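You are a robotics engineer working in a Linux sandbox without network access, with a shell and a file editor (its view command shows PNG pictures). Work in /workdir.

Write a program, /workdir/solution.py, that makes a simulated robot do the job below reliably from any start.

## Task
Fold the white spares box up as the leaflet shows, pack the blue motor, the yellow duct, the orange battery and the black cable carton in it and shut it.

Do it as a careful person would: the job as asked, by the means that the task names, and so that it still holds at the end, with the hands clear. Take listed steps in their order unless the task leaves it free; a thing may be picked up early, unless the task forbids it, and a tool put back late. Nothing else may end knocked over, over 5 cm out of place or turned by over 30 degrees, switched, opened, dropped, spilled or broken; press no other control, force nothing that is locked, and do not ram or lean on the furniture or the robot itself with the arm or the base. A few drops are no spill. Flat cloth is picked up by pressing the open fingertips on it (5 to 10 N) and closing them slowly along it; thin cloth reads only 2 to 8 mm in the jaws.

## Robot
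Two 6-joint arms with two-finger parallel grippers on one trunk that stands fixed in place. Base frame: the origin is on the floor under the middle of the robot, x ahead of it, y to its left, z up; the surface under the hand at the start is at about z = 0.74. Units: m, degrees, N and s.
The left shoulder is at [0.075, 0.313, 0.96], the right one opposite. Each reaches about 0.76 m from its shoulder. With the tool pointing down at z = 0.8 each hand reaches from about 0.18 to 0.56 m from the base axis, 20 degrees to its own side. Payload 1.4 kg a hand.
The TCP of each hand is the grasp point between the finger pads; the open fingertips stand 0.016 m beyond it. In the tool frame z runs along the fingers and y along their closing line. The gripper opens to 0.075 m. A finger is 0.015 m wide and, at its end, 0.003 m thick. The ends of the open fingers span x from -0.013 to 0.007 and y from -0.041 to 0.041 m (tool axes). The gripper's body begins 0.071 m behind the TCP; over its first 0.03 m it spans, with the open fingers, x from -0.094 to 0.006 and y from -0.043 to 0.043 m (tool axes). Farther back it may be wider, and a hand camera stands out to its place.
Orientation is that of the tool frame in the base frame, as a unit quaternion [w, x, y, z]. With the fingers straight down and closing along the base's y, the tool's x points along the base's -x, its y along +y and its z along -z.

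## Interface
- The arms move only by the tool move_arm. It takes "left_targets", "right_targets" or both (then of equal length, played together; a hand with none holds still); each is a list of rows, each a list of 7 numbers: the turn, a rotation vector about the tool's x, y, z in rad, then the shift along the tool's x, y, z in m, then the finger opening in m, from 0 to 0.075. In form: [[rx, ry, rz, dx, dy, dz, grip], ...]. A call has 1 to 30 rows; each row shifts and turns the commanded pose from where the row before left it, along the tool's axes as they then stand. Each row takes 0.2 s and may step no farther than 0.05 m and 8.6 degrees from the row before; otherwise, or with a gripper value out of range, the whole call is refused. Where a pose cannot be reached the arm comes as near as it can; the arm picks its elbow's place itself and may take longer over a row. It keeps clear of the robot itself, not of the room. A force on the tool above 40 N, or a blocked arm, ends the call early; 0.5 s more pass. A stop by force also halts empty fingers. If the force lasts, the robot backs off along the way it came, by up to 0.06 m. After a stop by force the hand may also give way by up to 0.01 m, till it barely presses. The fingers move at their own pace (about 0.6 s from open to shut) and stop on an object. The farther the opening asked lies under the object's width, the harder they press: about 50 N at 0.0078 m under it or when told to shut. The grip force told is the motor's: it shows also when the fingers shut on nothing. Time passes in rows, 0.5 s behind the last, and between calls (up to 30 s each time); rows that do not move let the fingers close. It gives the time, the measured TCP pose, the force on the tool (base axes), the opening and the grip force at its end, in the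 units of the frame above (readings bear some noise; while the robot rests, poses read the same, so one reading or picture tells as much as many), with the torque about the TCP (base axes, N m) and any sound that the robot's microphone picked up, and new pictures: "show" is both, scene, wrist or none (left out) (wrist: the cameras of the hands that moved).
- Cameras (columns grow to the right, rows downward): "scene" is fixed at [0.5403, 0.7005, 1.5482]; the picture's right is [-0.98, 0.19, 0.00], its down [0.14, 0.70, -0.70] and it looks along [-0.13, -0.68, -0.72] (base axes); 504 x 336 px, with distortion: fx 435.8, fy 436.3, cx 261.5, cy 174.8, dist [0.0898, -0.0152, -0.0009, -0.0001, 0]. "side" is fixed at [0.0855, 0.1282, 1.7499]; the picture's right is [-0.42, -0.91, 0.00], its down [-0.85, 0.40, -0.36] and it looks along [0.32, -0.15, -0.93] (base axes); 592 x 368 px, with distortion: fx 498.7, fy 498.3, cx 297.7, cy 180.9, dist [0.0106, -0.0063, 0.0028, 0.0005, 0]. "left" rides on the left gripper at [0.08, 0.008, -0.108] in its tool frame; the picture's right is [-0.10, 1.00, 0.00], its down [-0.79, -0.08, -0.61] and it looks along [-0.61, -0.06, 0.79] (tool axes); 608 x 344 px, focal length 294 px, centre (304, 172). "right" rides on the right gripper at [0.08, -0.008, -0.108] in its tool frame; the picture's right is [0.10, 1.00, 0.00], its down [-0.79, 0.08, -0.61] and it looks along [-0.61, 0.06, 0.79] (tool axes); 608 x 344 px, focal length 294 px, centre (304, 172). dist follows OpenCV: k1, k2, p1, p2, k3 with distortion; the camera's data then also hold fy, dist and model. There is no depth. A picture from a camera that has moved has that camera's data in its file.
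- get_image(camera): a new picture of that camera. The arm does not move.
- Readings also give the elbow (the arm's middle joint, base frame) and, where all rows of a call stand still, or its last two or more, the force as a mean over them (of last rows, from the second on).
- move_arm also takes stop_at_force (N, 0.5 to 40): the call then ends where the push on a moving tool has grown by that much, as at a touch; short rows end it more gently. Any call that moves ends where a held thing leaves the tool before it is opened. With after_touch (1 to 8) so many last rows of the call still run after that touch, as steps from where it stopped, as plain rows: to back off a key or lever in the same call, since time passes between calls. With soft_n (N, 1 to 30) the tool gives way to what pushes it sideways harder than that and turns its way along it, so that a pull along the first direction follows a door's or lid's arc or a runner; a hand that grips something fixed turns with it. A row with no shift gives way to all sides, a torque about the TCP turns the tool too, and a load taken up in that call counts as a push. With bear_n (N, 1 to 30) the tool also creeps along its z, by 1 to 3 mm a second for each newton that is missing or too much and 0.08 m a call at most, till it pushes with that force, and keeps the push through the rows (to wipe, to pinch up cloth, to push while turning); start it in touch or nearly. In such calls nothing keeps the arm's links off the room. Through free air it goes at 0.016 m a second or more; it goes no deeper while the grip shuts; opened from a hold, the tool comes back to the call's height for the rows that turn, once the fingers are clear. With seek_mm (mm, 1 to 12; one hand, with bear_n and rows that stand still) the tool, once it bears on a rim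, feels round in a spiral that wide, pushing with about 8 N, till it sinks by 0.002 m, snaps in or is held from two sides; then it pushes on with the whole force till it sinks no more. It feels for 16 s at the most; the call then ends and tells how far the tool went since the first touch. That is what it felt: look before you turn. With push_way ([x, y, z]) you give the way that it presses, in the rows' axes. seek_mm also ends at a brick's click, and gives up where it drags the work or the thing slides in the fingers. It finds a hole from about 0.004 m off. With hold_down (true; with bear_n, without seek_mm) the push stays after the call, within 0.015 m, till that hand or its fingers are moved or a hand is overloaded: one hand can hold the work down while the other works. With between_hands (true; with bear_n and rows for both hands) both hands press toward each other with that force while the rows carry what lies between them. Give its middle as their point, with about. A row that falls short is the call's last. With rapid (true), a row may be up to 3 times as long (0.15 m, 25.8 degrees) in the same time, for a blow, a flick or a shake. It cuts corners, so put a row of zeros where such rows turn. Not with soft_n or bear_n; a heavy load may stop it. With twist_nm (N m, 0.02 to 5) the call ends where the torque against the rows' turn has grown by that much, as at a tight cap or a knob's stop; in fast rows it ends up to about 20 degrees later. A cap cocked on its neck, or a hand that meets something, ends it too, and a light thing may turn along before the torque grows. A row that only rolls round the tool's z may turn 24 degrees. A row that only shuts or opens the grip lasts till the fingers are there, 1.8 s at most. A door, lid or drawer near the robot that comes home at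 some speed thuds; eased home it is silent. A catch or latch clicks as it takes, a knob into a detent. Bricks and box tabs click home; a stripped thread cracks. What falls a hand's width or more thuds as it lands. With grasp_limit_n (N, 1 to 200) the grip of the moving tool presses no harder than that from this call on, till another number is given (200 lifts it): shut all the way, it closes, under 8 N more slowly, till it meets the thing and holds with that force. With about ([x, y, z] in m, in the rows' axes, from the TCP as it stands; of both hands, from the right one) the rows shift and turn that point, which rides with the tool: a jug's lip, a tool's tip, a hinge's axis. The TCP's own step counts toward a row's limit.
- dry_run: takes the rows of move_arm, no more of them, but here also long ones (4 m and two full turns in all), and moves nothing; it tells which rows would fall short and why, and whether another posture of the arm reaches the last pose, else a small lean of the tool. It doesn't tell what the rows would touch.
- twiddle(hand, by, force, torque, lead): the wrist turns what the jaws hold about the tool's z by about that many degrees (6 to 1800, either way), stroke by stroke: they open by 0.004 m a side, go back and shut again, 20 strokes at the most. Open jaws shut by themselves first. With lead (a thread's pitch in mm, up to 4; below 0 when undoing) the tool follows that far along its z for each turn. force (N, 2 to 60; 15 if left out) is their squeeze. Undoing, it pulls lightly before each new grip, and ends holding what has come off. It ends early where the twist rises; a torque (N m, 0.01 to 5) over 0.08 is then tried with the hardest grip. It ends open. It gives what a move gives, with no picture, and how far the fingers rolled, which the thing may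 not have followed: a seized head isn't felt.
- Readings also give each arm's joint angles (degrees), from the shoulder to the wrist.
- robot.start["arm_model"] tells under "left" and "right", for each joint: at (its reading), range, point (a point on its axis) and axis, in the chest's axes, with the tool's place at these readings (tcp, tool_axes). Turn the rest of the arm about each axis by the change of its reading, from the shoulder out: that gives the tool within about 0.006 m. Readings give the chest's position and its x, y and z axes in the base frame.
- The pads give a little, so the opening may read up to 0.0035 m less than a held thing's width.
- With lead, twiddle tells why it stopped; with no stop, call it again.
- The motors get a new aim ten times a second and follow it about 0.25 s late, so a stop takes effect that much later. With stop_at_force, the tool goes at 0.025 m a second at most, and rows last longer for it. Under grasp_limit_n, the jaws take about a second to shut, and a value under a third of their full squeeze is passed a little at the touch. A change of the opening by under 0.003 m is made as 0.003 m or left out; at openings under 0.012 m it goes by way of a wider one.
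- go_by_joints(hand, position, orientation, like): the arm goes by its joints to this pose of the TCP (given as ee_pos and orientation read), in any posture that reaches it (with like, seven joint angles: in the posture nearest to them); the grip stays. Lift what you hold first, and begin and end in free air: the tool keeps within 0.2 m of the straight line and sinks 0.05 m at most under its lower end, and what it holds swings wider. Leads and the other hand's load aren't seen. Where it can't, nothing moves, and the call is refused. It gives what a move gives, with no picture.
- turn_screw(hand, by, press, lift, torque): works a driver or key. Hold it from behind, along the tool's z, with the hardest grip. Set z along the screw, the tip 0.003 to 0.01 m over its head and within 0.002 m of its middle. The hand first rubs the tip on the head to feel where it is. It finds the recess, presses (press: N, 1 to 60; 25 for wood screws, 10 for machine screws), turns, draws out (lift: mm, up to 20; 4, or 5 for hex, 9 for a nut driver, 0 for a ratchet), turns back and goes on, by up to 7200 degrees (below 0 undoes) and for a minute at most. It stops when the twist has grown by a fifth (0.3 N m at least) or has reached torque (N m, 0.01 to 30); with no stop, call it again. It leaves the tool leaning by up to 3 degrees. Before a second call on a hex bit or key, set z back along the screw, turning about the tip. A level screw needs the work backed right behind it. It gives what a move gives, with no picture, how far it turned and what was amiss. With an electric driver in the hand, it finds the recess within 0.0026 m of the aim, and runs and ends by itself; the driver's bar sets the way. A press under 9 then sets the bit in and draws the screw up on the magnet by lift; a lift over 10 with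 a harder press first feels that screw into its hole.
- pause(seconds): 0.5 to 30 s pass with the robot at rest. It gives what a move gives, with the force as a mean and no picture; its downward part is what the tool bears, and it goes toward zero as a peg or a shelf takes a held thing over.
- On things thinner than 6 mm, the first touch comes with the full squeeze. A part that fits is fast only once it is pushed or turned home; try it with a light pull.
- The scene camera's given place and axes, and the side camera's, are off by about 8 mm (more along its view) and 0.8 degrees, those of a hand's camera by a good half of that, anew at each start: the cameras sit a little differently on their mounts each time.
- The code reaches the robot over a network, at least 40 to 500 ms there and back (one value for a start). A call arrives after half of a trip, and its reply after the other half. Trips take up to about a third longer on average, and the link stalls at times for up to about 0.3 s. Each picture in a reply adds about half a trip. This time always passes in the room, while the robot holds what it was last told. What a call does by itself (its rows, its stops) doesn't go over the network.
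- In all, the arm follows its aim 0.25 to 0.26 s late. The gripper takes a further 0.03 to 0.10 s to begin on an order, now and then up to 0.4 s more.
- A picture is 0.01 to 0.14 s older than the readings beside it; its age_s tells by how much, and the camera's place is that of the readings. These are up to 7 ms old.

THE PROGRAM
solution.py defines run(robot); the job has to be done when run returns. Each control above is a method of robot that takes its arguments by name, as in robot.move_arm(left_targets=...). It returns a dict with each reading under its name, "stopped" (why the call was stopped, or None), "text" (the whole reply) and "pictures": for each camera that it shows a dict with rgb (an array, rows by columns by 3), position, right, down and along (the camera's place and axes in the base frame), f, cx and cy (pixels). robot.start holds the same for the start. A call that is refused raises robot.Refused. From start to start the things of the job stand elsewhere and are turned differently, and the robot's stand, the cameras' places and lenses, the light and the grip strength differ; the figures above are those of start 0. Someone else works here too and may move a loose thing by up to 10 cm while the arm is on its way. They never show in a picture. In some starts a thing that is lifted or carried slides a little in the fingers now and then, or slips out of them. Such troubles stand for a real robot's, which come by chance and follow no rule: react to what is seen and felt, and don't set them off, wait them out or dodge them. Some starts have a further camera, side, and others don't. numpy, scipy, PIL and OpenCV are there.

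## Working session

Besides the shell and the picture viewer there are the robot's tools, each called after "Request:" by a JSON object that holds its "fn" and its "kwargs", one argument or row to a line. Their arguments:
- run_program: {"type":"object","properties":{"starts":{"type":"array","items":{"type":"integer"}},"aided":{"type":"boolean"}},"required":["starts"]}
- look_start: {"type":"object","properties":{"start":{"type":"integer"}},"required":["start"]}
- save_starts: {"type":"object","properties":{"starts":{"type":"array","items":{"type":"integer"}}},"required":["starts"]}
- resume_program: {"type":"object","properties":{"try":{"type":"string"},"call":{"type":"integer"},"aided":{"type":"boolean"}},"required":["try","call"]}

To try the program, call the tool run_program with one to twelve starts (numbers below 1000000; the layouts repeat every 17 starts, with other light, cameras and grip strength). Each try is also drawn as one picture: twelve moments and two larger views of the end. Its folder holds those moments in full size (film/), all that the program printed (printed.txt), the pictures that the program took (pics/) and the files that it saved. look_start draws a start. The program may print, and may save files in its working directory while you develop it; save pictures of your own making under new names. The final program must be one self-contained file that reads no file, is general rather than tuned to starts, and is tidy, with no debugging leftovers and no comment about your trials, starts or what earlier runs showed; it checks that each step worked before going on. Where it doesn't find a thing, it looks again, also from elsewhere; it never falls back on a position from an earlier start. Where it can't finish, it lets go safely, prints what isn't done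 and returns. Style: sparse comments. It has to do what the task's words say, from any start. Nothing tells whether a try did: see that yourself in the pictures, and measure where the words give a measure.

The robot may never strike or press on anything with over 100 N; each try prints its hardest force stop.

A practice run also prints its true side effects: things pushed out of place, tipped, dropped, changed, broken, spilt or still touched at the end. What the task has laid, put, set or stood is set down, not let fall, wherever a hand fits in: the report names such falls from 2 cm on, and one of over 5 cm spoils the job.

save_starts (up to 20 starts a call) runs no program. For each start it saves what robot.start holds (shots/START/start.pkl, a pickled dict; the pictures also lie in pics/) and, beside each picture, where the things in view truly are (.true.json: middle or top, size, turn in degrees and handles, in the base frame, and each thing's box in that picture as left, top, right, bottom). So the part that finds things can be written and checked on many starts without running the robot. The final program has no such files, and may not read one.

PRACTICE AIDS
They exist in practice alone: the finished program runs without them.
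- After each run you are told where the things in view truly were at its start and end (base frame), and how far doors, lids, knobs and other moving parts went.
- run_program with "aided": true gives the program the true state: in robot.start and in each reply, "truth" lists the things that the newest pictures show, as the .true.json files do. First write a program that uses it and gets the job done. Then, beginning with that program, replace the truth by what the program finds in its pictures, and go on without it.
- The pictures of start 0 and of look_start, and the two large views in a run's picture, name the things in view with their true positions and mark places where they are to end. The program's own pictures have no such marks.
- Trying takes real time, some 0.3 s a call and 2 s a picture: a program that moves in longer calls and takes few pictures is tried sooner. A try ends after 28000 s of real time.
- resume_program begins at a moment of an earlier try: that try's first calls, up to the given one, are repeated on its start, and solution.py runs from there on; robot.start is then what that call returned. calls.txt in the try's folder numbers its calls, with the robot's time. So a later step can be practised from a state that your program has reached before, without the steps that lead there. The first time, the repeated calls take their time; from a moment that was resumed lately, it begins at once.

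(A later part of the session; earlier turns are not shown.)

```bash
cd /workdir; grep -n "ROLLED\|SPRUNG" src/*.py; wc -l src/*.py; cat mk.sh; cat release.py
```

```text
src/f_survey.py:137:SPRUNG = [dict(zip(names, angles)) for names, states in ((TOP, [(52, 52, 65), (52, 52, 30), (53, 55, -15), (51, 36, 55), (38, 12, 55)]),
src/f_survey.py:191:    guesses = [guess] + [guess.bent(angles) for angles in SPRUNG if curled & set(angles)]
src/g_skills.py:369:ROLLED = dict(zip(FRONT, (89.4, 82, 97))) | dict.fromkeys(SIDES + FRONT_EARS, 90)
src/g_skills.py:435:            rig.box, rig.doubt, rig.fixed = rig.box.bent(ROLLED), BACK_EARS, ROLLED
  173 src/a_kin.py
  381 src/b_rig.py
  127 src/c_box.py
  160 src/d_eye.py
  153 src/e_room.py
  230 src/f_survey.py
  619 src/g_skills.py
  275 src/h_job.py
 2118 total
#!/bin/bash
cat src/[a-z]_*.py dev/dbg.py "$@" > solution.py
import ast, glob, re, sys
text = ''.join(open(f).read() for f in sorted(glob.glob('/workdir/src/[a-z]_*.py')))
text = re.sub(r'(?m)^ *(NOTE\(|PRESSED\(|MARK\(|SURVEY\(|PEEKED\(|debug\(|WHY\.append|SCORES\[|found\[-1\] = LOOKED).*\n', '', text)
text = text.replace('RESUMED(robot)', 'Rig(robot)').replace("except Trouble as trouble:\n            return 0", "except Trouble:\n            return 0")
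tree = ast.parse(text)
names = [n for n in ast.walk(tree) if isinstance(n, ast.Name)]
loads = {n.id for n in names if isinstance(n.ctx, ast.Load)} | {n.attr for n in ast.walk(tree) if isinstance(n, ast.Attribute) and isinstance(n.ctx, ast.Load)}
for n in ast.walk(tree):
    if isinstance(n, (ast.FunctionDef, ast.ClassDef)) and n.name not in loads and n.name not in ('run', '__init__'): print('unused def', n.name)
    if isinstance(n, ast.alias) and (n.asname or n.name) not in loads: print('unused import', n.name)
    if isinstance(n, ast.Attribute) and isinstance(n.ctx, ast.Store) and n.attr not in loads: print('unused attr', n.attr)
    if isinstance(n, ast.FunctionDef):
        used = {m.id for m in ast.walk(n) if isinstance(m, ast.Name) and isinstance(m.ctx, ast.Load)}
        for v in {m.id for m in ast.walk(n) if isinstance(m, ast.Name) and isinstance(m.ctx, ast.Store)} | {a.arg for a in n.args.args}:
            if v not in used and v not in ('_', 'self'): print('unused in', n.name, v)
for n in tree.body:
    if isinstance(n, ast.Assign):
        for m in ast.walk(n):
            if isinstance(m, ast.Name) and isinstance(m.ctx, ast.Store) and m.id not in loads and m.id != '_': print('unused global', m.id)
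import builtins
stores = {n.id for n in names if isinstance(n.ctx, ast.Store)} | {n.name for n in ast.walk(tree) if isinstance(n, (ast.FunctionDef, ast.ClassDef, ast.ExceptHandler))} \
    | {n.arg for n in ast.walk(tree) if isinstance(n, ast.arg)} | {n.asname or n.name for n in ast.walk(tree) if isinstance(n, ast.alias)} | set(dir(builtins))
print('undefined', {n.id for n in names} - stores)
open(sys.argv[1] if len(sys.argv) > 1 else '/workdir/solution.py', 'w').write(text)
print(text.count('\n'), 'lines; longest', max(map(len, text.splitlines())))
```

```bash
cd /workdir; cat src/g_skills.py
```

```text
# ---- grips and presses ----

def opposite(name):
    return name.replace('left', 'right') if 'left' in name else name.replace('right', 'left')


def ears(side):
    return side.replace('side', 'front ear'), side.replace('side', 'back ear')


def moment(name, angle):
    """What it takes to bend a crease, in N mm."""
    length = {'side': 112, 'ear': 36, 'wing': 96, 'flap': 183}[name.split()[-1]]
    return length * np.interp(angle, [0, 15, 90], [0, 1.1, 1.4])


def fingers(crease, slant, place, gap=0, force=np.zeros(3), offset=0):
    """Fingers that close across a crease and slant toward it; the point so far outward of their middle lies at place."""
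    flip = 1 if crease[0, 0] < 0 else -1
    R = (crease @ turn(X, -slant))[:3, :3] @ np.diag([flip, -flip, -1])
    arm = -flip * offset * R[:, 1]
    return Way(frame(R, place - arm), gap, force, np.cross(arm, force))


def felt(hand, frame_, offset=0):
    """Where that point of the fingers has got to, in a crease's frame."""
    out = np.sign(hand.pose()[:3, 1] @ frame_[:3, 1])
    return at(inv(frame_), hand.touch((0, out * offset, 0)))


def close_in(rig, hand, way):
    rig.move({hand: [way]}, 180)
    rig.settle(hand)


def lift(rig, *hands, height=70):
    rig.move({h: [Way(h.goal.pose), up(h.goal, height)] for h in hands}, 200)


def press(rig, presses, force):
    rig.move({h: [up(way, 8)] for h, way in presses.items()}, 160)
    rig.move({h: [way, way._replace(force=-5 * Z)] for h, way in presses.items()}, 22)
    rig.move({h: [way._replace(force=-force * Z)] for h, way in presses.items()}, 80)
    PRESSED(rig, presses)


def work(rig, hand, ways, speed):
    """Moves one hand while the other, pressing the box down, leans against its push."""
    held = rig.other(hand).goal
    rig.move({hand: ways, rig.other(hand): [held._replace(force=held.force * Z - 0.7 * way.force * [1, 1, 0]) for way in ways]}, speed)


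def wall_grip(box, name, flip, lean=0, along=0):
    crease = box.crease(name) @ shift(0, 0, 3.4 * (name == 'front wall'))
    return crease @ frame(np.array([[flip, 0, 0], [0, 0, -1], [0, flip, 0]]), (along, 19, 0)) @ turn(Y, -lean)


def clear_of(rig, hand, panels, ample):
    """Rehearses whether the fingers keep off these panels."""
    if rig.rehearsing:
        tips = np.vstack(hand.body()[:2])
        rig.need((rig.box.distance(tips[:, :3], set(NAMES) - set(panels)) - tips[:, 3]).min() / ample, 'a panel is in the way')


def pinch(rig, hand, pose, thickness):
    close_in(rig, hand, up(pose, 28))
    rig.move({hand: [pose]}, 100)
    clear_of(rig, hand, BACK_EARS, 15)
    rig.squeeze(hand, 0)
    rig.expect(-1.2 < hand.gap - thickness < 2.5, 'the fingers missed the wall')


def hold_front(rig, start):
    """The right hand takes the rolled wall, while the left goes to where it starts."""
    grip = wall_grip(rig.box, 'front wall', 1)
    approach(rig, {rig.left: start, rig.right: up(grip, 55, 28)})
    pinch(rig, rig.right, grip, 8.5)
    return grip


def lean_in(rig, hand, side):
    """A side stays as it is left, within some degrees; leaning out, it would lift its ears."""
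    crease = rig.box.crease(side)
    rig.move({hand: [crease @ turn(X, 96 - rig.box.angles[side]) @ inv(crease) @ hand.goal.pose]}, 60)
    rig.box = rig.box.bent({side: 91})


def release(rig, hand):
    pose = hand.goal.pose
    rig.move({hand: [Way(pose), Way(pose, 24), up(pose, 55, 24)]}, 160)


# ---- moving the box ----

def stand(rig, pose):
    """Takes the box to stand there, if there is room."""
    rim = np.c_[rig.box.rim()[::2], np.zeros(len(RIM[::2]))]
    before = rig.room_round(rim)
    rig.box = rig.box.moved(pose)
    rim[:, :3] = rig.box.rim()[::2]
    rig.need(rig.room_round(rim) / np.clip(before, 1, 15) + 0.2 * (before < 3), 'the box would touch something')
    rig.need(rig.room.bears(pose[:3, 3], 55), 'the box would hang off the table')


def trail(start, end, share, bow):
    return [shift(bow * sin(180 * t), 0, 0) @ blend(start, end, t) for t in np.linspace(0, share, 9)[1:]]


def shove(rig, poses, spread, lean):
    """Slides the flat blank under a fingertip of each hand; they creep on the card, so they go farther than it is to go."""
    start, half = rig.box.pose, poses[3]
    points = np.array([(x, y, CARD) for x in range(-110, 111, 10) for y in range(-120, 201, 10)])
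    points = points[(panel_at(points[:, None] + 28 * AROUND) >= 0).all(1)]
    points = at(half, points[np.all([rig.room.bears(at(pose, points), 15) for pose in (start, *poses)], 0)])
    rig.need(len(points) > 1, 'the box hangs off the table')
    places = {h: min(points, key=lambda p: np.linalg.norm(p[:2] - (370, half[1, 3] / 2 + spread * h.side))) for h in rig.hands}
    middle = at(inv(half), sum(places.values()) / 2)
    leads = [shift(1.2 * at(pose - start, middle)) @ start @ turn(Z, 1.4 * spin(inv(start) @ pose)[2], middle) for pose in (start, *poses)]
    grips = {h: inv(leads[4]) @ tool(place + 0.08 * lean * Z, -45 * h.side, lean) for h, place in places.items()}

    def drag(before, after):
        ahead = unit((after - before)[:3, 3])
        return Way(shift(8 * ahead) @ after, 0, 2.2 * ahead - 5 * Z)

    approach(rig, {h: up(start @ grip, 70, 0) for h, grip in grips.items()})
    press(rig, {h: Way(start @ grip) for h, grip in grips.items()}, 5)
    for pose in poses:
        stand(rig, pose)
    rig.move({h: [drag(a @ grip, b @ grip) for a, b in zip(leads, leads[1:])] for h, grip in grips.items()}, 100)
    rig.move({h: [Way(h.pose(), 0, -3 * Z), up(h.pose(), 70)] for h in rig.hands}, 160)


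def swing(rig, poses, hand, name, flip, lean):
    """Draws the box along by a wall that stands."""
    grip = wall_grip(rig.box, name, flip, lean)
    approach(rig, {hand: up(grip, 55, 28), rig.other(hand): wide(rig.other(hand))})
    pinch(rig, hand, grip, 2 if name in SIDES else 8.5)
    haul(rig, hand, poses)
    rig.settle(hand)
    if name in SIDES:
        lean_in(rig, hand, name)
    release(rig, hand)


def haul(rig, hand, poses, torque=np.zeros(3)):
    grip = inv(rig.box.pose) @ hand.goal.pose
    for some in [[pose] for pose in poses] if rig.rehearsing else [poses]:
        stand(rig, some[-1])
        rig.move({hand: [Way(pose @ grip, 0, 0 * Z, torque) for pose in some]}, 110)


def swings(rig, poses, walls):
    return [(poses, hand, name, flip, lean) for lean in (15, 30, 0, 40) for hand in rig.hands for name in walls for flip in (1, -1)]


def mover(rig, station):
    """A skill and a way to bring the box to a station, or a part of the way there."""
    start, angles = rig.box.pose, rig.box.angles
    walls = ['front wall'] if angles['front wall'] > 80 else [name for name in SIDES if angles[name] > 70]
    most = 1 if walls else min(1, 34 / (abs(spin(inv(start) @ station)[2]) + 1), 90 / np.linalg.norm((station - start)[:3, 3] + 1))
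    for share in (most, 0.6 * most, 0.35 * most):
        for bow in (0, -40, 40):
            poses = trail(start, station, share, bow)
            if rig.rehearse(lambda rig: [stand(rig, pose) for pose in poses])[0]:
                ways = swings(rig, poses, walls) or [(poses, spread, lean) for lean in (0, 10, 20) for spread in (150, 120, 90)]
                how = rig.choose(swing if walls else shove, ways)
                if how:
                    return swing if walls else shove, how
                break
    return None


# ---- folding ----

def tipped(box, name, angle):
    """The box's pose when it is tipped about a panel's crease."""
    crease = box.hinge(name)
    return crease @ turn(X, -angle) @ inv(crease) @ box.pose


def prise_side(rig, name):
    """Holds a side flap down and tips the rest of the blank up by the far edge, which leaves the flap a little raised."""
    crease, far = rig.box.hinge(name), rig.box.hinge(opposite(name))
    hand, holder, hold = rig.facing(far), rig.facing(crease), fingers(crease, 15, at(crease, (0, 21, 1.5)))

    hooked = rig.box.angles[opposite(name)] >= 5
    out, firm = (34, 1.5) if hooked else (41.5, 5)

    def way(angle, out, height, inward=0, across=0, down=0):
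        edge = far @ turn(X, angle, (0, -203, 0))
        for slant in np.arange(12, 60, 2) + hooked * (16 + angle / 2):
            way = fingers(edge, slant, at(edge, (0, out, height)), 30, edge[:3, :3] @ (0, -inward, across) - down * Z, 15)
            if hand.joints(way.pose)[3] < LIMITS[3, 1] - 6:
                return way
        return way

    rims = np.vstack([rig.box.moved(tipped(rig.box, name, angle)).rim() for angle in (12, 22, 35)])
    rig.need(from_trunk(rims).min() / 12, 'the blank would meet the trunk')
    approach(rig, {hand: up(way(0, 50, 0), 65), holder: up(hold, 65)})
    rig.doubt = SIDES
    press(rig, {holder: hold}, 20)
    close_in(rig, hand, way(0, 50, 6))
    rig.move({hand: [way(0, 50, -1.5), way(0, 49, -1.5, down=5)]}, 25)
    height = felt(hand, far, 15)[2]
    work(rig, hand, [way(0, out, height, firm + 1, 0, 2)], 20)
    NOTE(rig, 'edge', felt(hand, far, 15), height)
    for angles in ((2,), (5,), (9, 13), (20, 27, 35)):
        work(rig, hand, [way(angle, out, height, firm * (1 - angle / 120), 0.5) for angle in angles], 60)
    NOTE(rig, 'top', felt(hand, far @ turn(X, 35, (0, -203, 0)), 15))
    work(rig, hand, [way(angle, out, height, firm / 2) for angle in (25, 15, 5)] + [way(3, 54, height)], 100)
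    lift(rig, hand, holder)
    rig.box = rig.box.bent({name: 9})


def tip_box(rig, name, wall, flip, lean, back):
    """Does the same for a panel by a wall that stands."""
    crease = rig.box.hinge(name)
    holder, hold = rig.facing(crease), fingers(crease, 35, at(crease, (20 * (name in FRONT), 25, 3)))
    hand = rig.other(holder)
    grip = shift(-back * crease[:3, 1]) @ wall_grip(rig.box, wall, flip, lean)
    poses = [tipped(rig.box, name, angle) for angle in range(0, 46, 9)]
    approach(rig, {hand: up(grip, 55, 28), holder: up(hold, 65)})
    rig.doubt = FRONT + BACK_EARS if name in FRONT else SIDES
    pinch(rig, hand, grip, 2)
    press(rig, {holder: hold}, 20)
    haul(rig, hand, poses[1:], -250 * crease[:3, 0])
    haul(rig, hand, poses[4:2:-1])
    rig.move({holder: [hold, up(hold.pose @ shift(0, 0, -40), 50)]}, 200)
    haul(rig, hand, poses[2::-1])
    lean_in(rig, hand, wall)
    release(rig, hand)
    rig.box = rig.box.bent({name: 12})


def tips(name):
    return [(name, wall, flip, lean, back) for lean in (40, 30, 15, 0) for back in ((15, 3) if name in FRONT else (0,))
            for wall in SIDES if wall != name for flip in (1, -1)]


def raise_side(rig, name):
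    """Card springs back, so the side is pushed far over and held there."""
    crease, far, start = rig.box.hinge(name), rig.box.hinge(opposite(name)), rig.box.angles[name]
    hand, holder, hold = rig.facing(crease), rig.facing(far), fingers(far, 25, at(far, (0, -52, 1.5)))

    def flat(out, height, inward=0, down=0):
        return fingers(crease, 32, at(crease, (0, out, height)), 30, -inward * crease[:3, 1] - down * Z, 15)

    def arc(angle, load=1, back=0):
        flap, out = crease @ turn(X, angle), np.interp(angle, [15, 45], [32, 27])
        force = 0.9 * moment(name, angle) / np.interp(angle, [50, 70], [41, out]) + np.interp(angle, [130, 143, 156], [0, 7, 10])
        place = at(flap, (0, out + back, np.interp(angle, [90, 150], [-1.5, -3])))
        return fingers(crease, np.interp(angle, [45, 90], [32, 6]), place, 30, load * force * flap[:3, 2], 15)

    entry = flat(52, 7) if start < 25 else arc(start - 12, 0, 28)
    approach(rig, {hand: up(entry, 55), holder: up(hold, 65)})
    rig.doubt = [name, *ears(name)]
    press(rig, {holder: hold}, 24)
    close_in(rig, hand, entry)
    if start < 25:
        rig.move({hand: [flat(51, 0), flat(50, -1, 0, 4), flat(33, -1, 2, 2)]}, 25)
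        NOTE(rig, 'scoop', felt(hand, crease, 15))
    else:
        rig.move({hand: [arc(start - 12, 0)]}, 60)
    work(rig, hand, [arc(angle) for angle in (15, 30, 45, 60, 75, 90, 105, 120, 132, 143, 150, 156) if angle > start - 10], 60)
    NOTE(rig, 'over', felt(hand, crease, 15))
    rig.pause(3)
    work(rig, hand, [arc(angle, (angle - 82) / 80) for angle in (130, 110, 92, 82)] + [up(arc(74, 0), 50)], 100)
    lift(rig, holder)
    rig.box = rig.box.bent({name: 91} | dict.fromkeys(ears(name), -38))


def fold_sides(rig):
    for name in SIDES:
        if rig.box.angles[name] < 5:
            rig.do(tip_box, tips(name)) if rig.box.angles[opposite(name)] > 70 else rig.do(prise_side, [(name,)])
            look(rig)
            rig.expect(rig.box.angles[name] >= 5, f'the {name} still lies flat')
    for name in SIDES:
        if rig.box.angles[name] < 88:
            rig.do(raise_side, [(name,)])
            look(rig)


def turn_ear(rig, hand, name, also, lean):
    """Pinches the near ear and turns it with the wrist."""
    box, now = rig.box, rig.box.angles[name]

    def way(angle, gap=0, height=0, torque=0):
        ear = box.bent({name: angle}).crease(name)
        sense = np.sign(ear[2, 0])
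        grip = ear @ frame(np.array([[0, 0, -sense], [-1, 0, 0], [0, sense, 0]]), (sense * (2 + height), 34 + 0.35 * lean, 0))
        return Way(grip @ turn(Y, -lean), gap, 0 * Z, torque * ear[:3, 0])

    def astride(angle, height):
        gap, out, behind = min(28 + 0.7 * (angle - now), 75), np.interp(angle - now, [0, 50], [50, 36]), angle - now + 25 - 0.4 * lean
        aside = box.bent({name: angle}).crease(name)[:3, :3] @ (0, out * cos(behind) - 52, gap / 2 - out * sin(behind))
        return Way(shift(aside) @ way(angle, 0, height).pose, gap)

    start = next((a for a in np.arange(now, now + 76, 2) if hand.slack(astride(a, 55)) > 5), now + 76)
    also(astride(start, 55))
    close_in(rig, hand, astride(start, 25))
    rig.move({hand: [astride(start, 0)]}, 80)
    clear_of(rig, hand, [name, PANELS[name].parent], 6)
    rig.move({hand: [way(start, 22)]}, 80)
    rig.squeeze(hand, 0)
    NOTE(rig, 'ear', now, start, lean, hand.gap, felt(hand, box.bent({name: start}).crease(name)))
    rig.expect(0.8 < hand.gap < 5, f'the fingers missed the {name}')
    rig.move({hand: [way(a, 0, 0, moment(name, a)) for a in np.linspace(start, 158, 8)[1:]]}, 100)
    rig.pause(3)
    rig.move({hand: [way(a, 0, 0, 0.8 * (a - 88)) for a in (135, 112, 90)] + [way(90, 25), way(90, 25, 55)]}, 100)
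    rig.box = box.bent({name: 88, PANELS[name].parent: 88})


def crimp_ear(rig, hand, name, also):
    """Sweeps the far ear round with one finger and squeezes it against its side."""
    side, now = PANELS[name].parent, rig.box.angles[name]
    hinge = rig.box.bent({side: 90}).hinge(name)

    def way(inward, out, gap=46, height=0):
        return Way(tool(at(hinge, (0, out, inward - gap / 2)) + height * Z, heading(hinge[:3, 1])), gap)

    first = min(47 * sin(now), 16 * sin(now) / max(cos(now), 0.1), 42) - 18
    also(way(first, 24, 30, 55))
    close_in(rig, hand, way(first, 24, 30, 25))
    rig.move({hand: [way(first, 24, 30), way(25, 24), way(25, -6), way(24, -12, 26.5), way(24, -20, 26.5)]}, 70)
    NOTE(rig, 'round', felt(hand, hinge))
    rig.move({hand: [way(8, -20, 9)]}, 30)
    rig.pause(2)
    NOTE(rig, 'crimp', hand.gap)
    rig.move({hand: [way(24, -20, 26), way(30, -8, 26), way(27, -2, 34), way(25, 8, 36), way(25, 8, 36, 55)]}, 50)
    rig.box = rig.box.bent({name: 93, side: 91})


def fold_ears(rig, side, lean):
    far = rig.box.hinge(opposite(side))
    holder, hold = rig.facing(far), fingers(far, 20, at(far, (0, -42, 1.5)))
    hand = rig.other(holder)

    def go(way):
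        if holder.goal.force.any():
            return rig.travel({hand: way})
        approach(rig, {hand: way, holder: up(hold, 65)})
        press(rig, {holder: hold}, 22)

    rig.doubt = [side, *ears(side)]
    for name, skill in zip(sorted(ears(side), key=lambda name: rig.box.hinge(name)[0, 3]), (partial(turn_ear, lean=lean), crimp_ear)):
        if rig.box.angles[name] < 85:
            skill(rig, hand, name, go)
    lift(rig, holder)
    look(rig)
    straighten(rig, [side])


def straighten(rig, sides):
    for side in sides:
        how = rig.box.angles[side] < 87 and rig.choose(swing, swings(rig, [rig.box.pose], [side]))
        if how:
            NOTE(rig, 'straighten', side)
            rig.attempt(swing, how)
            look(rig)


# wall's angle, curl of its top, place on the inner wall, slant, gap, push across, push inward, finger's thickness
ROLL = [(20, 5, 27, 35, 0, 1.5, 1.5, 3), (40, 15, 27, 35, 0, 2.5, 1, 3), (65, 15, 28, 32, 10, 2.8, 0.5, 3), (85, 15, 30, 30, 30, 3, 0, 3),
        (92, 30, 30, 28, 44, 5, 0, 3), (90, 55, 30, 28, 44, 7, 0, 3), (90, 80, 30, 25, 42, 7.5, 1, 1.5), (90, 105, 30, 12, 38, 7, 5, 0),
        (90, 125, 30, 0, 34, 6, 9, 0)]
ROLLED = dict(zip(FRONT, (89.4, 82, 97))) | dict.fromkeys(SIDES + FRONT_EARS, 90)


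def roll_front(rig):
    """One finger raises the front wall and curls its end over, the other ends outside it; then both squeeze it home."""
    box, hand, holder = rig.box, rig.right, rig.left
    crease, back = box.hinge('front wall'), box.hinge('back wall')
    hold = fingers(back, 35, at(back, (-25, -44, 3)))

    def way(wall, curl, out, slant, gap, across=0, inward=0, thickness=3, height=-1.5):
        top = np.interp(curl, [0, 26, 103], [0, 13, 90])
        inner = box.bent(dict(zip(FRONT, (wall, top, curl - top)))).crease('inner wall')
        return fingers(crease, slant, at(inner, (0, out, height)), gap, across * inner[:3, 2] - inward * crease[:3, 1], -gap / 2 - thickness)

    def astride(gap, height, down, out=1.5):
        return fingers(crease, 0, at(crease, (0, out, height - 1.5)), gap, -down * Z, gap / 2)._replace(torque=0 * Z)

    raised, curled = box.angles['front wall'], box.angles['wall top'] + box.angles['inner wall']
    entry = way(0, 0, 54, 35, 0, height=12) if raised < 35 else way(raised, curled, 27, 35, 0, height=-18)
    approach(rig, {hand: up(entry, 53), holder: up(hold, 65)})
    rig.doubt = FRONT + BACK_EARS
    press(rig, {holder: hold}, 24)
    close_in(rig, hand, entry)
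    if raised < 35:
        rig.move({hand: [way(0, 0, 50, 35, 0, height=6), way(0, 0, 30, 35, 0, 0, 1, height=6)]}, 50)
    NOTE(rig, 'scoop', felt(hand, crease))
    rig.box, rig.heard = box.bent(dict(zip(FRONT, (52, 48, 12)))), 'click' * rig.rehearsing
    work(rig, hand, [way(max(wall, raised - 8), max(curl, curled - 8), *rest) for wall, curl, *rest in ROLL], 60)
    NOTE(rig, 'curl', felt(hand, crease), hand.gap)
    if felt(hand, crease)[2] > 38:
        rig.move({hand: [astride(44, 48, 2, 8), astride(40, 30, 8, 6)]}, 40)
        NOTE(rig, 'wide', felt(hand, crease))
    rig.move({hand: [astride(29, 14, 10)]}, 40)
    for down in (10, 14, 18):
        rig.move({hand: [astride(29, 4, down)]}, 40)
        NOTE(rig, 'down', felt(hand, crease))
        rig.expect(felt(hand, crease)[2] < 28, 'the inner wall will not go down')
        if felt(hand, crease)[2] < 6.5:
            break
    rig.move({hand: [astride(29, 4, 3)]}, 100)
    rig.move({hand: [astride(9, 4, 3)._replace(grip=0)]}, 30)
    rig.squeeze(hand, 0)
    NOTE(rig, 'squeezed', felt(hand, crease), hand.gap)
    if 6 < hand.gap < 14 or rig.rehearsing:
        latch(rig, hand)
    if not rig.fixed:
        rig.squeeze(hand, 60)
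    lift(rig, hand, height=35 if rig.fixed else 75)
    lift(rig, holder)


def latch(rig, hand):
    """A light grip drags the inner wall down till its tabs click into their slots; a press on its top seats them."""
    seat = rig.box.pose @ tool((0, -55.5, 6))
    for grip in (15, 19, 12):
        rig.squeeze(hand, 20)
        rig.move({hand: [up(seat, 13, 20)]}, 60)
        rig.squeeze(hand, 0, grip)
        NOTE(rig, 'light', felt(hand, rig.box.pose), hand.gap)
        for down in (14, 21, 28):
            rig.move({hand: [Way(seat, 0, -down * Z)]}, 40)
            NOTE(rig, 'latch', felt(hand, rig.box.pose), hand.gap)
            if 'click' in rig.heard or felt(hand, seat)[2] > -1:
                break
        rig.move({hand: [Way(seat, 0, -3 * Z)]}, 100)
        if 'click' in rig.heard:
            rig.box, rig.doubt, rig.fixed = rig.box.bent(ROLLED), BACK_EARS, ROLLED
            rig.squeeze(hand, 20)
            rig.move({hand: [Way(seat), up(seat, 52), up(seat, 52, 0)]}, 120)
            return press(rig, {hand: Way(rig.box.pose @ tool((0, -53, 45)))}, 22)


def fold_front(rig):
    if rig.box.angles['front wall'] < 7:
        rig.do(tip_box, tips('front wall'))
        look(rig)
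        rig.expect(rig.box.angles['front wall'] >= 7, 'the front wall still lies flat')
    straighten(rig, SIDES)
    rig.do(roll_front)
    look(rig)


def tuck_ears(rig):
    """Pushes back ears in that have crept out over the back wall's crease, where they would jam it."""
    hand, crease = rig.left, rig.box.hinge('back wall')
    for name in BACK_EARS:
        if rig.box.angles[name] < 87:
            x = -70 if 'left' in name else 60
            outside, inside = (fingers(crease, 25, at(crease, (x, y, 18)), 0, force * crease[:3, 1]) for y, force in ((26, 0), (-24, -2)))
            rig.travel({hand: up(outside, 55)}) if rig.right.goal.grip == 0 and rig.right.goal.pose[2, 3] < TABLE + 30 else hold_front(rig, up(outside, 55))
            rig.doubt = BACK_EARS
            close_in(rig, hand, up(outside, 25))
            rig.move({hand: [outside, inside, outside, up(outside, 55)]}, 70)
            rig.box = rig.box.bent({name: 92})
    release(rig, rig.right)
    look(rig)


def raise_lid(rig):
    """One hand lifts the box so that the other gets under the flap and swings the lid up."""
    if not bent(87, *BACK_EARS)(rig):
        return tuck_ears(rig)
    hand, holder, crease = rig.left, rig.right, rig.box.hinge('back wall')

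    def way(angle, out, slant=40, across=0, inward=0, height=-1.5):
        lid = crease @ turn(X, angle)
        return fingers(crease, slant, at(lid, (0, out, height)), 0, lid[:3, :3] @ (0, -inward, across), -3)._replace(torque=0 * Z)

    grip = hold_front(rig, up(way(0, 200), 65))
    rig.doubt = TOP + BACK_EARS
    rig.move({holder: [up(grip, 28)]}, 100)
    close_in(rig, hand, way(0, 200, height=8))
    rig.move({hand: [way(0, 172, height=8), way(8, 172, 40, 0, 1)]}, 60)
    rig.move({holder: [up(grip, 5)]}, 100)
    rig.move({holder: [Way(grip, 0, -10 * Z)]}, 30)
    rig.move({hand: [way(a, 170 - 0.15 * max(a - 60, 0), 40 - 0.3 * max(a - 80, 0), 1.5, np.interp(a, [20, 60], [1, 0]))
                     for a in np.linspace(10, 106, 11)]}, 120)
    rig.pause(2)
    rig.move({hand: [way(a, 170) for a in (100, 80, 60, 50)] + [way(48, 215)]}, 160)
    rig.box = rig.box.bent({'back wall': 45, 'lid': 11})
    release(rig, holder)
    look(rig)


def fold_wing(rig, name, slant):
    box, hand = rig.box, rig.left
    sense = 1 if 'left' in name else -1

    def way(angle, gap=0, torque=0, back=0):
        wing = box.bent({name: angle}).crease(name)
        grip = wing @ frame(np.array([[0, 0, -sense], [-1, 0, 0], [0, sense, 0]]), (25 * sense, 27, 0)) @ turn(Y, slant)
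        return Way(grip @ shift(0, 0, -back), gap, 0 * Z, torque * wing[:3, 0])

    now = box.angles[name]
    start = next((a for a in np.arange(now, now + 28, 2) if min(hand.slack(way(a, 0, 0, back)) for back in (0, 50)) > 5), now + 28)
    rig.need(hand.slack(way(158)) / 5, 'the left hand cannot turn so far')
    grip = hold_front(rig, way(start, 50, 0, 50))
    rig.doubt = [*TOP, name]
    rig.move({rig.right: [Way(grip, 0, -10 * Z)]}, 60)
    close_in(rig, hand, way(start, 50, 0, 25))
    rig.move({hand: [way(start, 50), way(start, 8)]}, 80)
    rig.squeeze(hand, 0)
    rig.expect(0.8 < hand.gap < 5, f'the fingers missed the {name}')
    rig.move({hand: [way(a, 0, moment(name, a) * (1 + 0.05 * max(a - 140, 0)))
                     for a in (30, 45, 60, 80, 100, 120, 140, 150, 158) if a > start]}, 100)
    NOTE(rig, 'wing', hand.gap)
    rig.pause(3)
    rig.move({hand: [way(a, 0, 1.8 * (a - 86)) for a in (135, 112, 90)] + [way(90, 16), way(90, 16, 0, 50)]}, 100)
    rig.box = box.bent({name: 90})
    release(rig, rig.right)
    look(rig)


def fold_flap(rig, lean):
    box, hand = rig.box, rig.left

    def way(angle, gap=0, torque=0, back=0):
        wall, lid = (np.interp(angle, [start, 70], [box.angles[name], end]) for name, end in zip(TOP, (33, -2)))
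        flap = box.bent(dict(zip(TOP, (wall, lid, angle)))).crease('flap')
        grip = flap @ frame(np.array([[-1, 0, 0], [0, 0, -1], [0, -1, 0]]), (0, 14, 0)) @ turn(Y, -lean)
        return Way(grip @ shift(0, 0, -back), gap, 0 * Z, torque * flap[:3, 0])

    start = box.angles['flap']
    grip = hold_front(rig, way(start, 50, 0, 50))
    rig.doubt = TOP + WINGS
    rig.move({rig.right: [Way(grip, 0, -10 * Z)]}, 60)
    close_in(rig, hand, way(start, 50, 0, 30))
    rig.move({hand: [way(start, 50), way(start, 8)]}, 80)
    rig.squeeze(hand, 0)
    rig.expect(0.8 < hand.gap < 5, 'the fingers missed the flap')
    rig.move({hand: [way(a, 0, moment('flap', a)) for a in (0, 20, 40, 60, 80, 100, 112) if a > start + 5]}, 100)
    rig.move({hand: [way(a, 0, 4 * (a - 56)) for a in (94, 76, 58)] + [way(58, 40), way(58, 40, 0, 50)]}, 100)
    rig.box = box.bent({'back wall': box.angles['back wall'] - 9, 'lid': box.angles['lid'] / 2 + 3, 'flap': 53})
    release(rig, rig.right)
    look(rig)


def tucked(box, ajar):
    """Whether the lid is no farther ajar than that; it springs open unless its flap is in."""
    wall, lid = box.angles['back wall'], box.angles['lid']
    return wall > 86 - ajar and wall + lid > 180 - ajar


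# how far out from the front wall the guiding fingers go, and how hard they push
TUCKS = [(21, 0), (17, 0), (13, 0), (9, 1), (4, 2), (-10, 5), (-12, 7), (-14, 9), (-15, 11), (-16, 13), (-17, 15)]


def shut_lid(rig):
    """The left hand brings the lid over and presses it down; the flat of the right fingers guides the flap in behind the front wall."""
    box, hand, guide = rig.box, rig.left, rig.right
    back, front = box.hinge('back wall'), box.hinge('front wall')

    def on_lid(wall, angle, out, gap, slant, push=0, inward=0, off=0):
        lid = box.bent({'back wall': wall, 'lid': angle}).crease('lid')
        top = fingers(back, slant, at(lid, (0, out, -1.5 - off)), gap, push * lid[:3, 2], -gap / 2)
        rear = fingers(back, slant, 0 * Z, gap, -inward * back[:3, 1], gap / 2)
        return top._replace(force=top.force + rear.force, torque=top.torque + rear.torque)

    def astride(ajar, push, inward=0, loose=0):
        slant = np.interp(ajar, [0, 10], [22, 34]) - loose
        return on_lid(90, 90 - ajar, 58, min((58 * cos(ajar) + 1.5 + loose) / cos(slant), 75), slant, push, inward)

    def fence(out, height, slant=10, inward=0):
        pose = front @ shift(0, out, height - 1.5) @ turn(X, -slant) @ frame(-np.array([Y, X, Z])) @ shift(-9.5, 0, 0)
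        return Way(pose, 20, -inward * front[:3, 1])

    def ajar():
        _, y, z = felt(hand, back, -hand.gap / 2)
        return heading([-y, z - 42.6])

    def press_home():
        rig.move({hand: [astride(-2, 14, 0, 6)]}, 60)
        NOTE(rig, 'home', ajar())
        rig.move({hand: [astride(-2, 0, 0, 8), up(astride(-2, 0, 0, 10), 70)]}, 80)
        look(rig)

    wall, angle = box.angles['back wall'], box.angles['lid']
    if tucked(box, 16):
        approach(rig, {hand: up(astride(16, 0, 0, 10), 50), guide: wide(guide)})
        rig.doubt, rig.box = TOP, box.bent(dict.fromkeys(TOP, 90))
        rig.move({hand: [astride(16, 0, 0, 10), astride(8, 10, 0, 4)]}, 60)
        return press_home()
    out, over = np.interp(wall + angle, [60, 85], [92, 40]), max(26, angle + 4)
    entry = on_lid(wall, angle, out + 38, 0, 40, off=25)
    approach(rig, {hand: up(entry, 30), guide: fence(16, 70, 25)})
    rig.doubt = TOP
    rig.move({hand: [entry, on_lid(wall, angle, out, 0, 40, off=15)], guide: [fence(16, 28, 25), fence(3, 28, 25)]}, 120)
    rig.box = box.bent({'back wall': 90, 'lid': 90, 'flap': 90})
    rig.move({hand: [on_lid(wall + (90 - wall) * t, angle + (over - angle) * t, out + (min(out, 72) - out) * t, 60 * t * t, 40, 1.5 * t)
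                     for t in (0.35, 0.7, 1)] + [on_lid(90, max(over + 4, 48), 58, 75, min(30, 74 - over), 3.5), astride(28, 3, 0, 15)]}, 90)
    NOTE(rig, 'over', ajar())
    rig.expect(ajar() < 40, 'the lid will not come over')
    rig.move({guide: [fence(28, 28, 25), fence(28, 55, 25), fence(28, 55)], hand: [on_lid(90, 62, 58, 75, slant, 3) for slant in (22, 29, 35)]}, 120)
    rig.settle(guide)
    NOTE(rig, 'behind', ajar(), felt(hand, back, hand.gap / 2))
    rig.expect(felt(hand, back, hand.gap / 2)[2] < 39, 'a finger is caught on the hinge')
    height, angle = 55, 27
    for out, force in TUCKS:
        rig.move({guide: [fence(out, height, 8, force)], hand: [astride(angle - min(force / 2, 5), 3, 0.4 * force)]}, 40)
        _, y, z = at(inv(front), guide.touch((9.5, 0, 0)))
        NOTE(rig, 'tuck', force, 'ajar', ajar(), angle, felt(hand, back, hand.gap / 2), 'fence', y, z, height)
        if y < -14:
            break
        height += np.clip(0.7 * (52.5 - z), -6, 6) * (abs(52.5 - z) > 3.5)
        angle = max(angle + np.clip(0.7 * (25.5 - ajar()), -5, 6) * (abs(25.5 - ajar()) > 3.5), 17)
    rig.expect(y < -11, 'the flap will not go in')
    rig.move({guide: [fence(-14, height - 1, 10, 0.7 * force)], hand: [astride(12, 15)]}, 60)
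    rig.move({guide: [fence(-12, height + 7, 14, 3), fence(-6, 76, 14)], hand: [astride(10, 15), astride(8, 13)]}, 25)
    NOTE(rig, 'in', ajar())
    rig.move({guide: [fence(50, 85, 14)], hand: [astride(2, 14, 0, 4)]}, 60)
    press_home()
```

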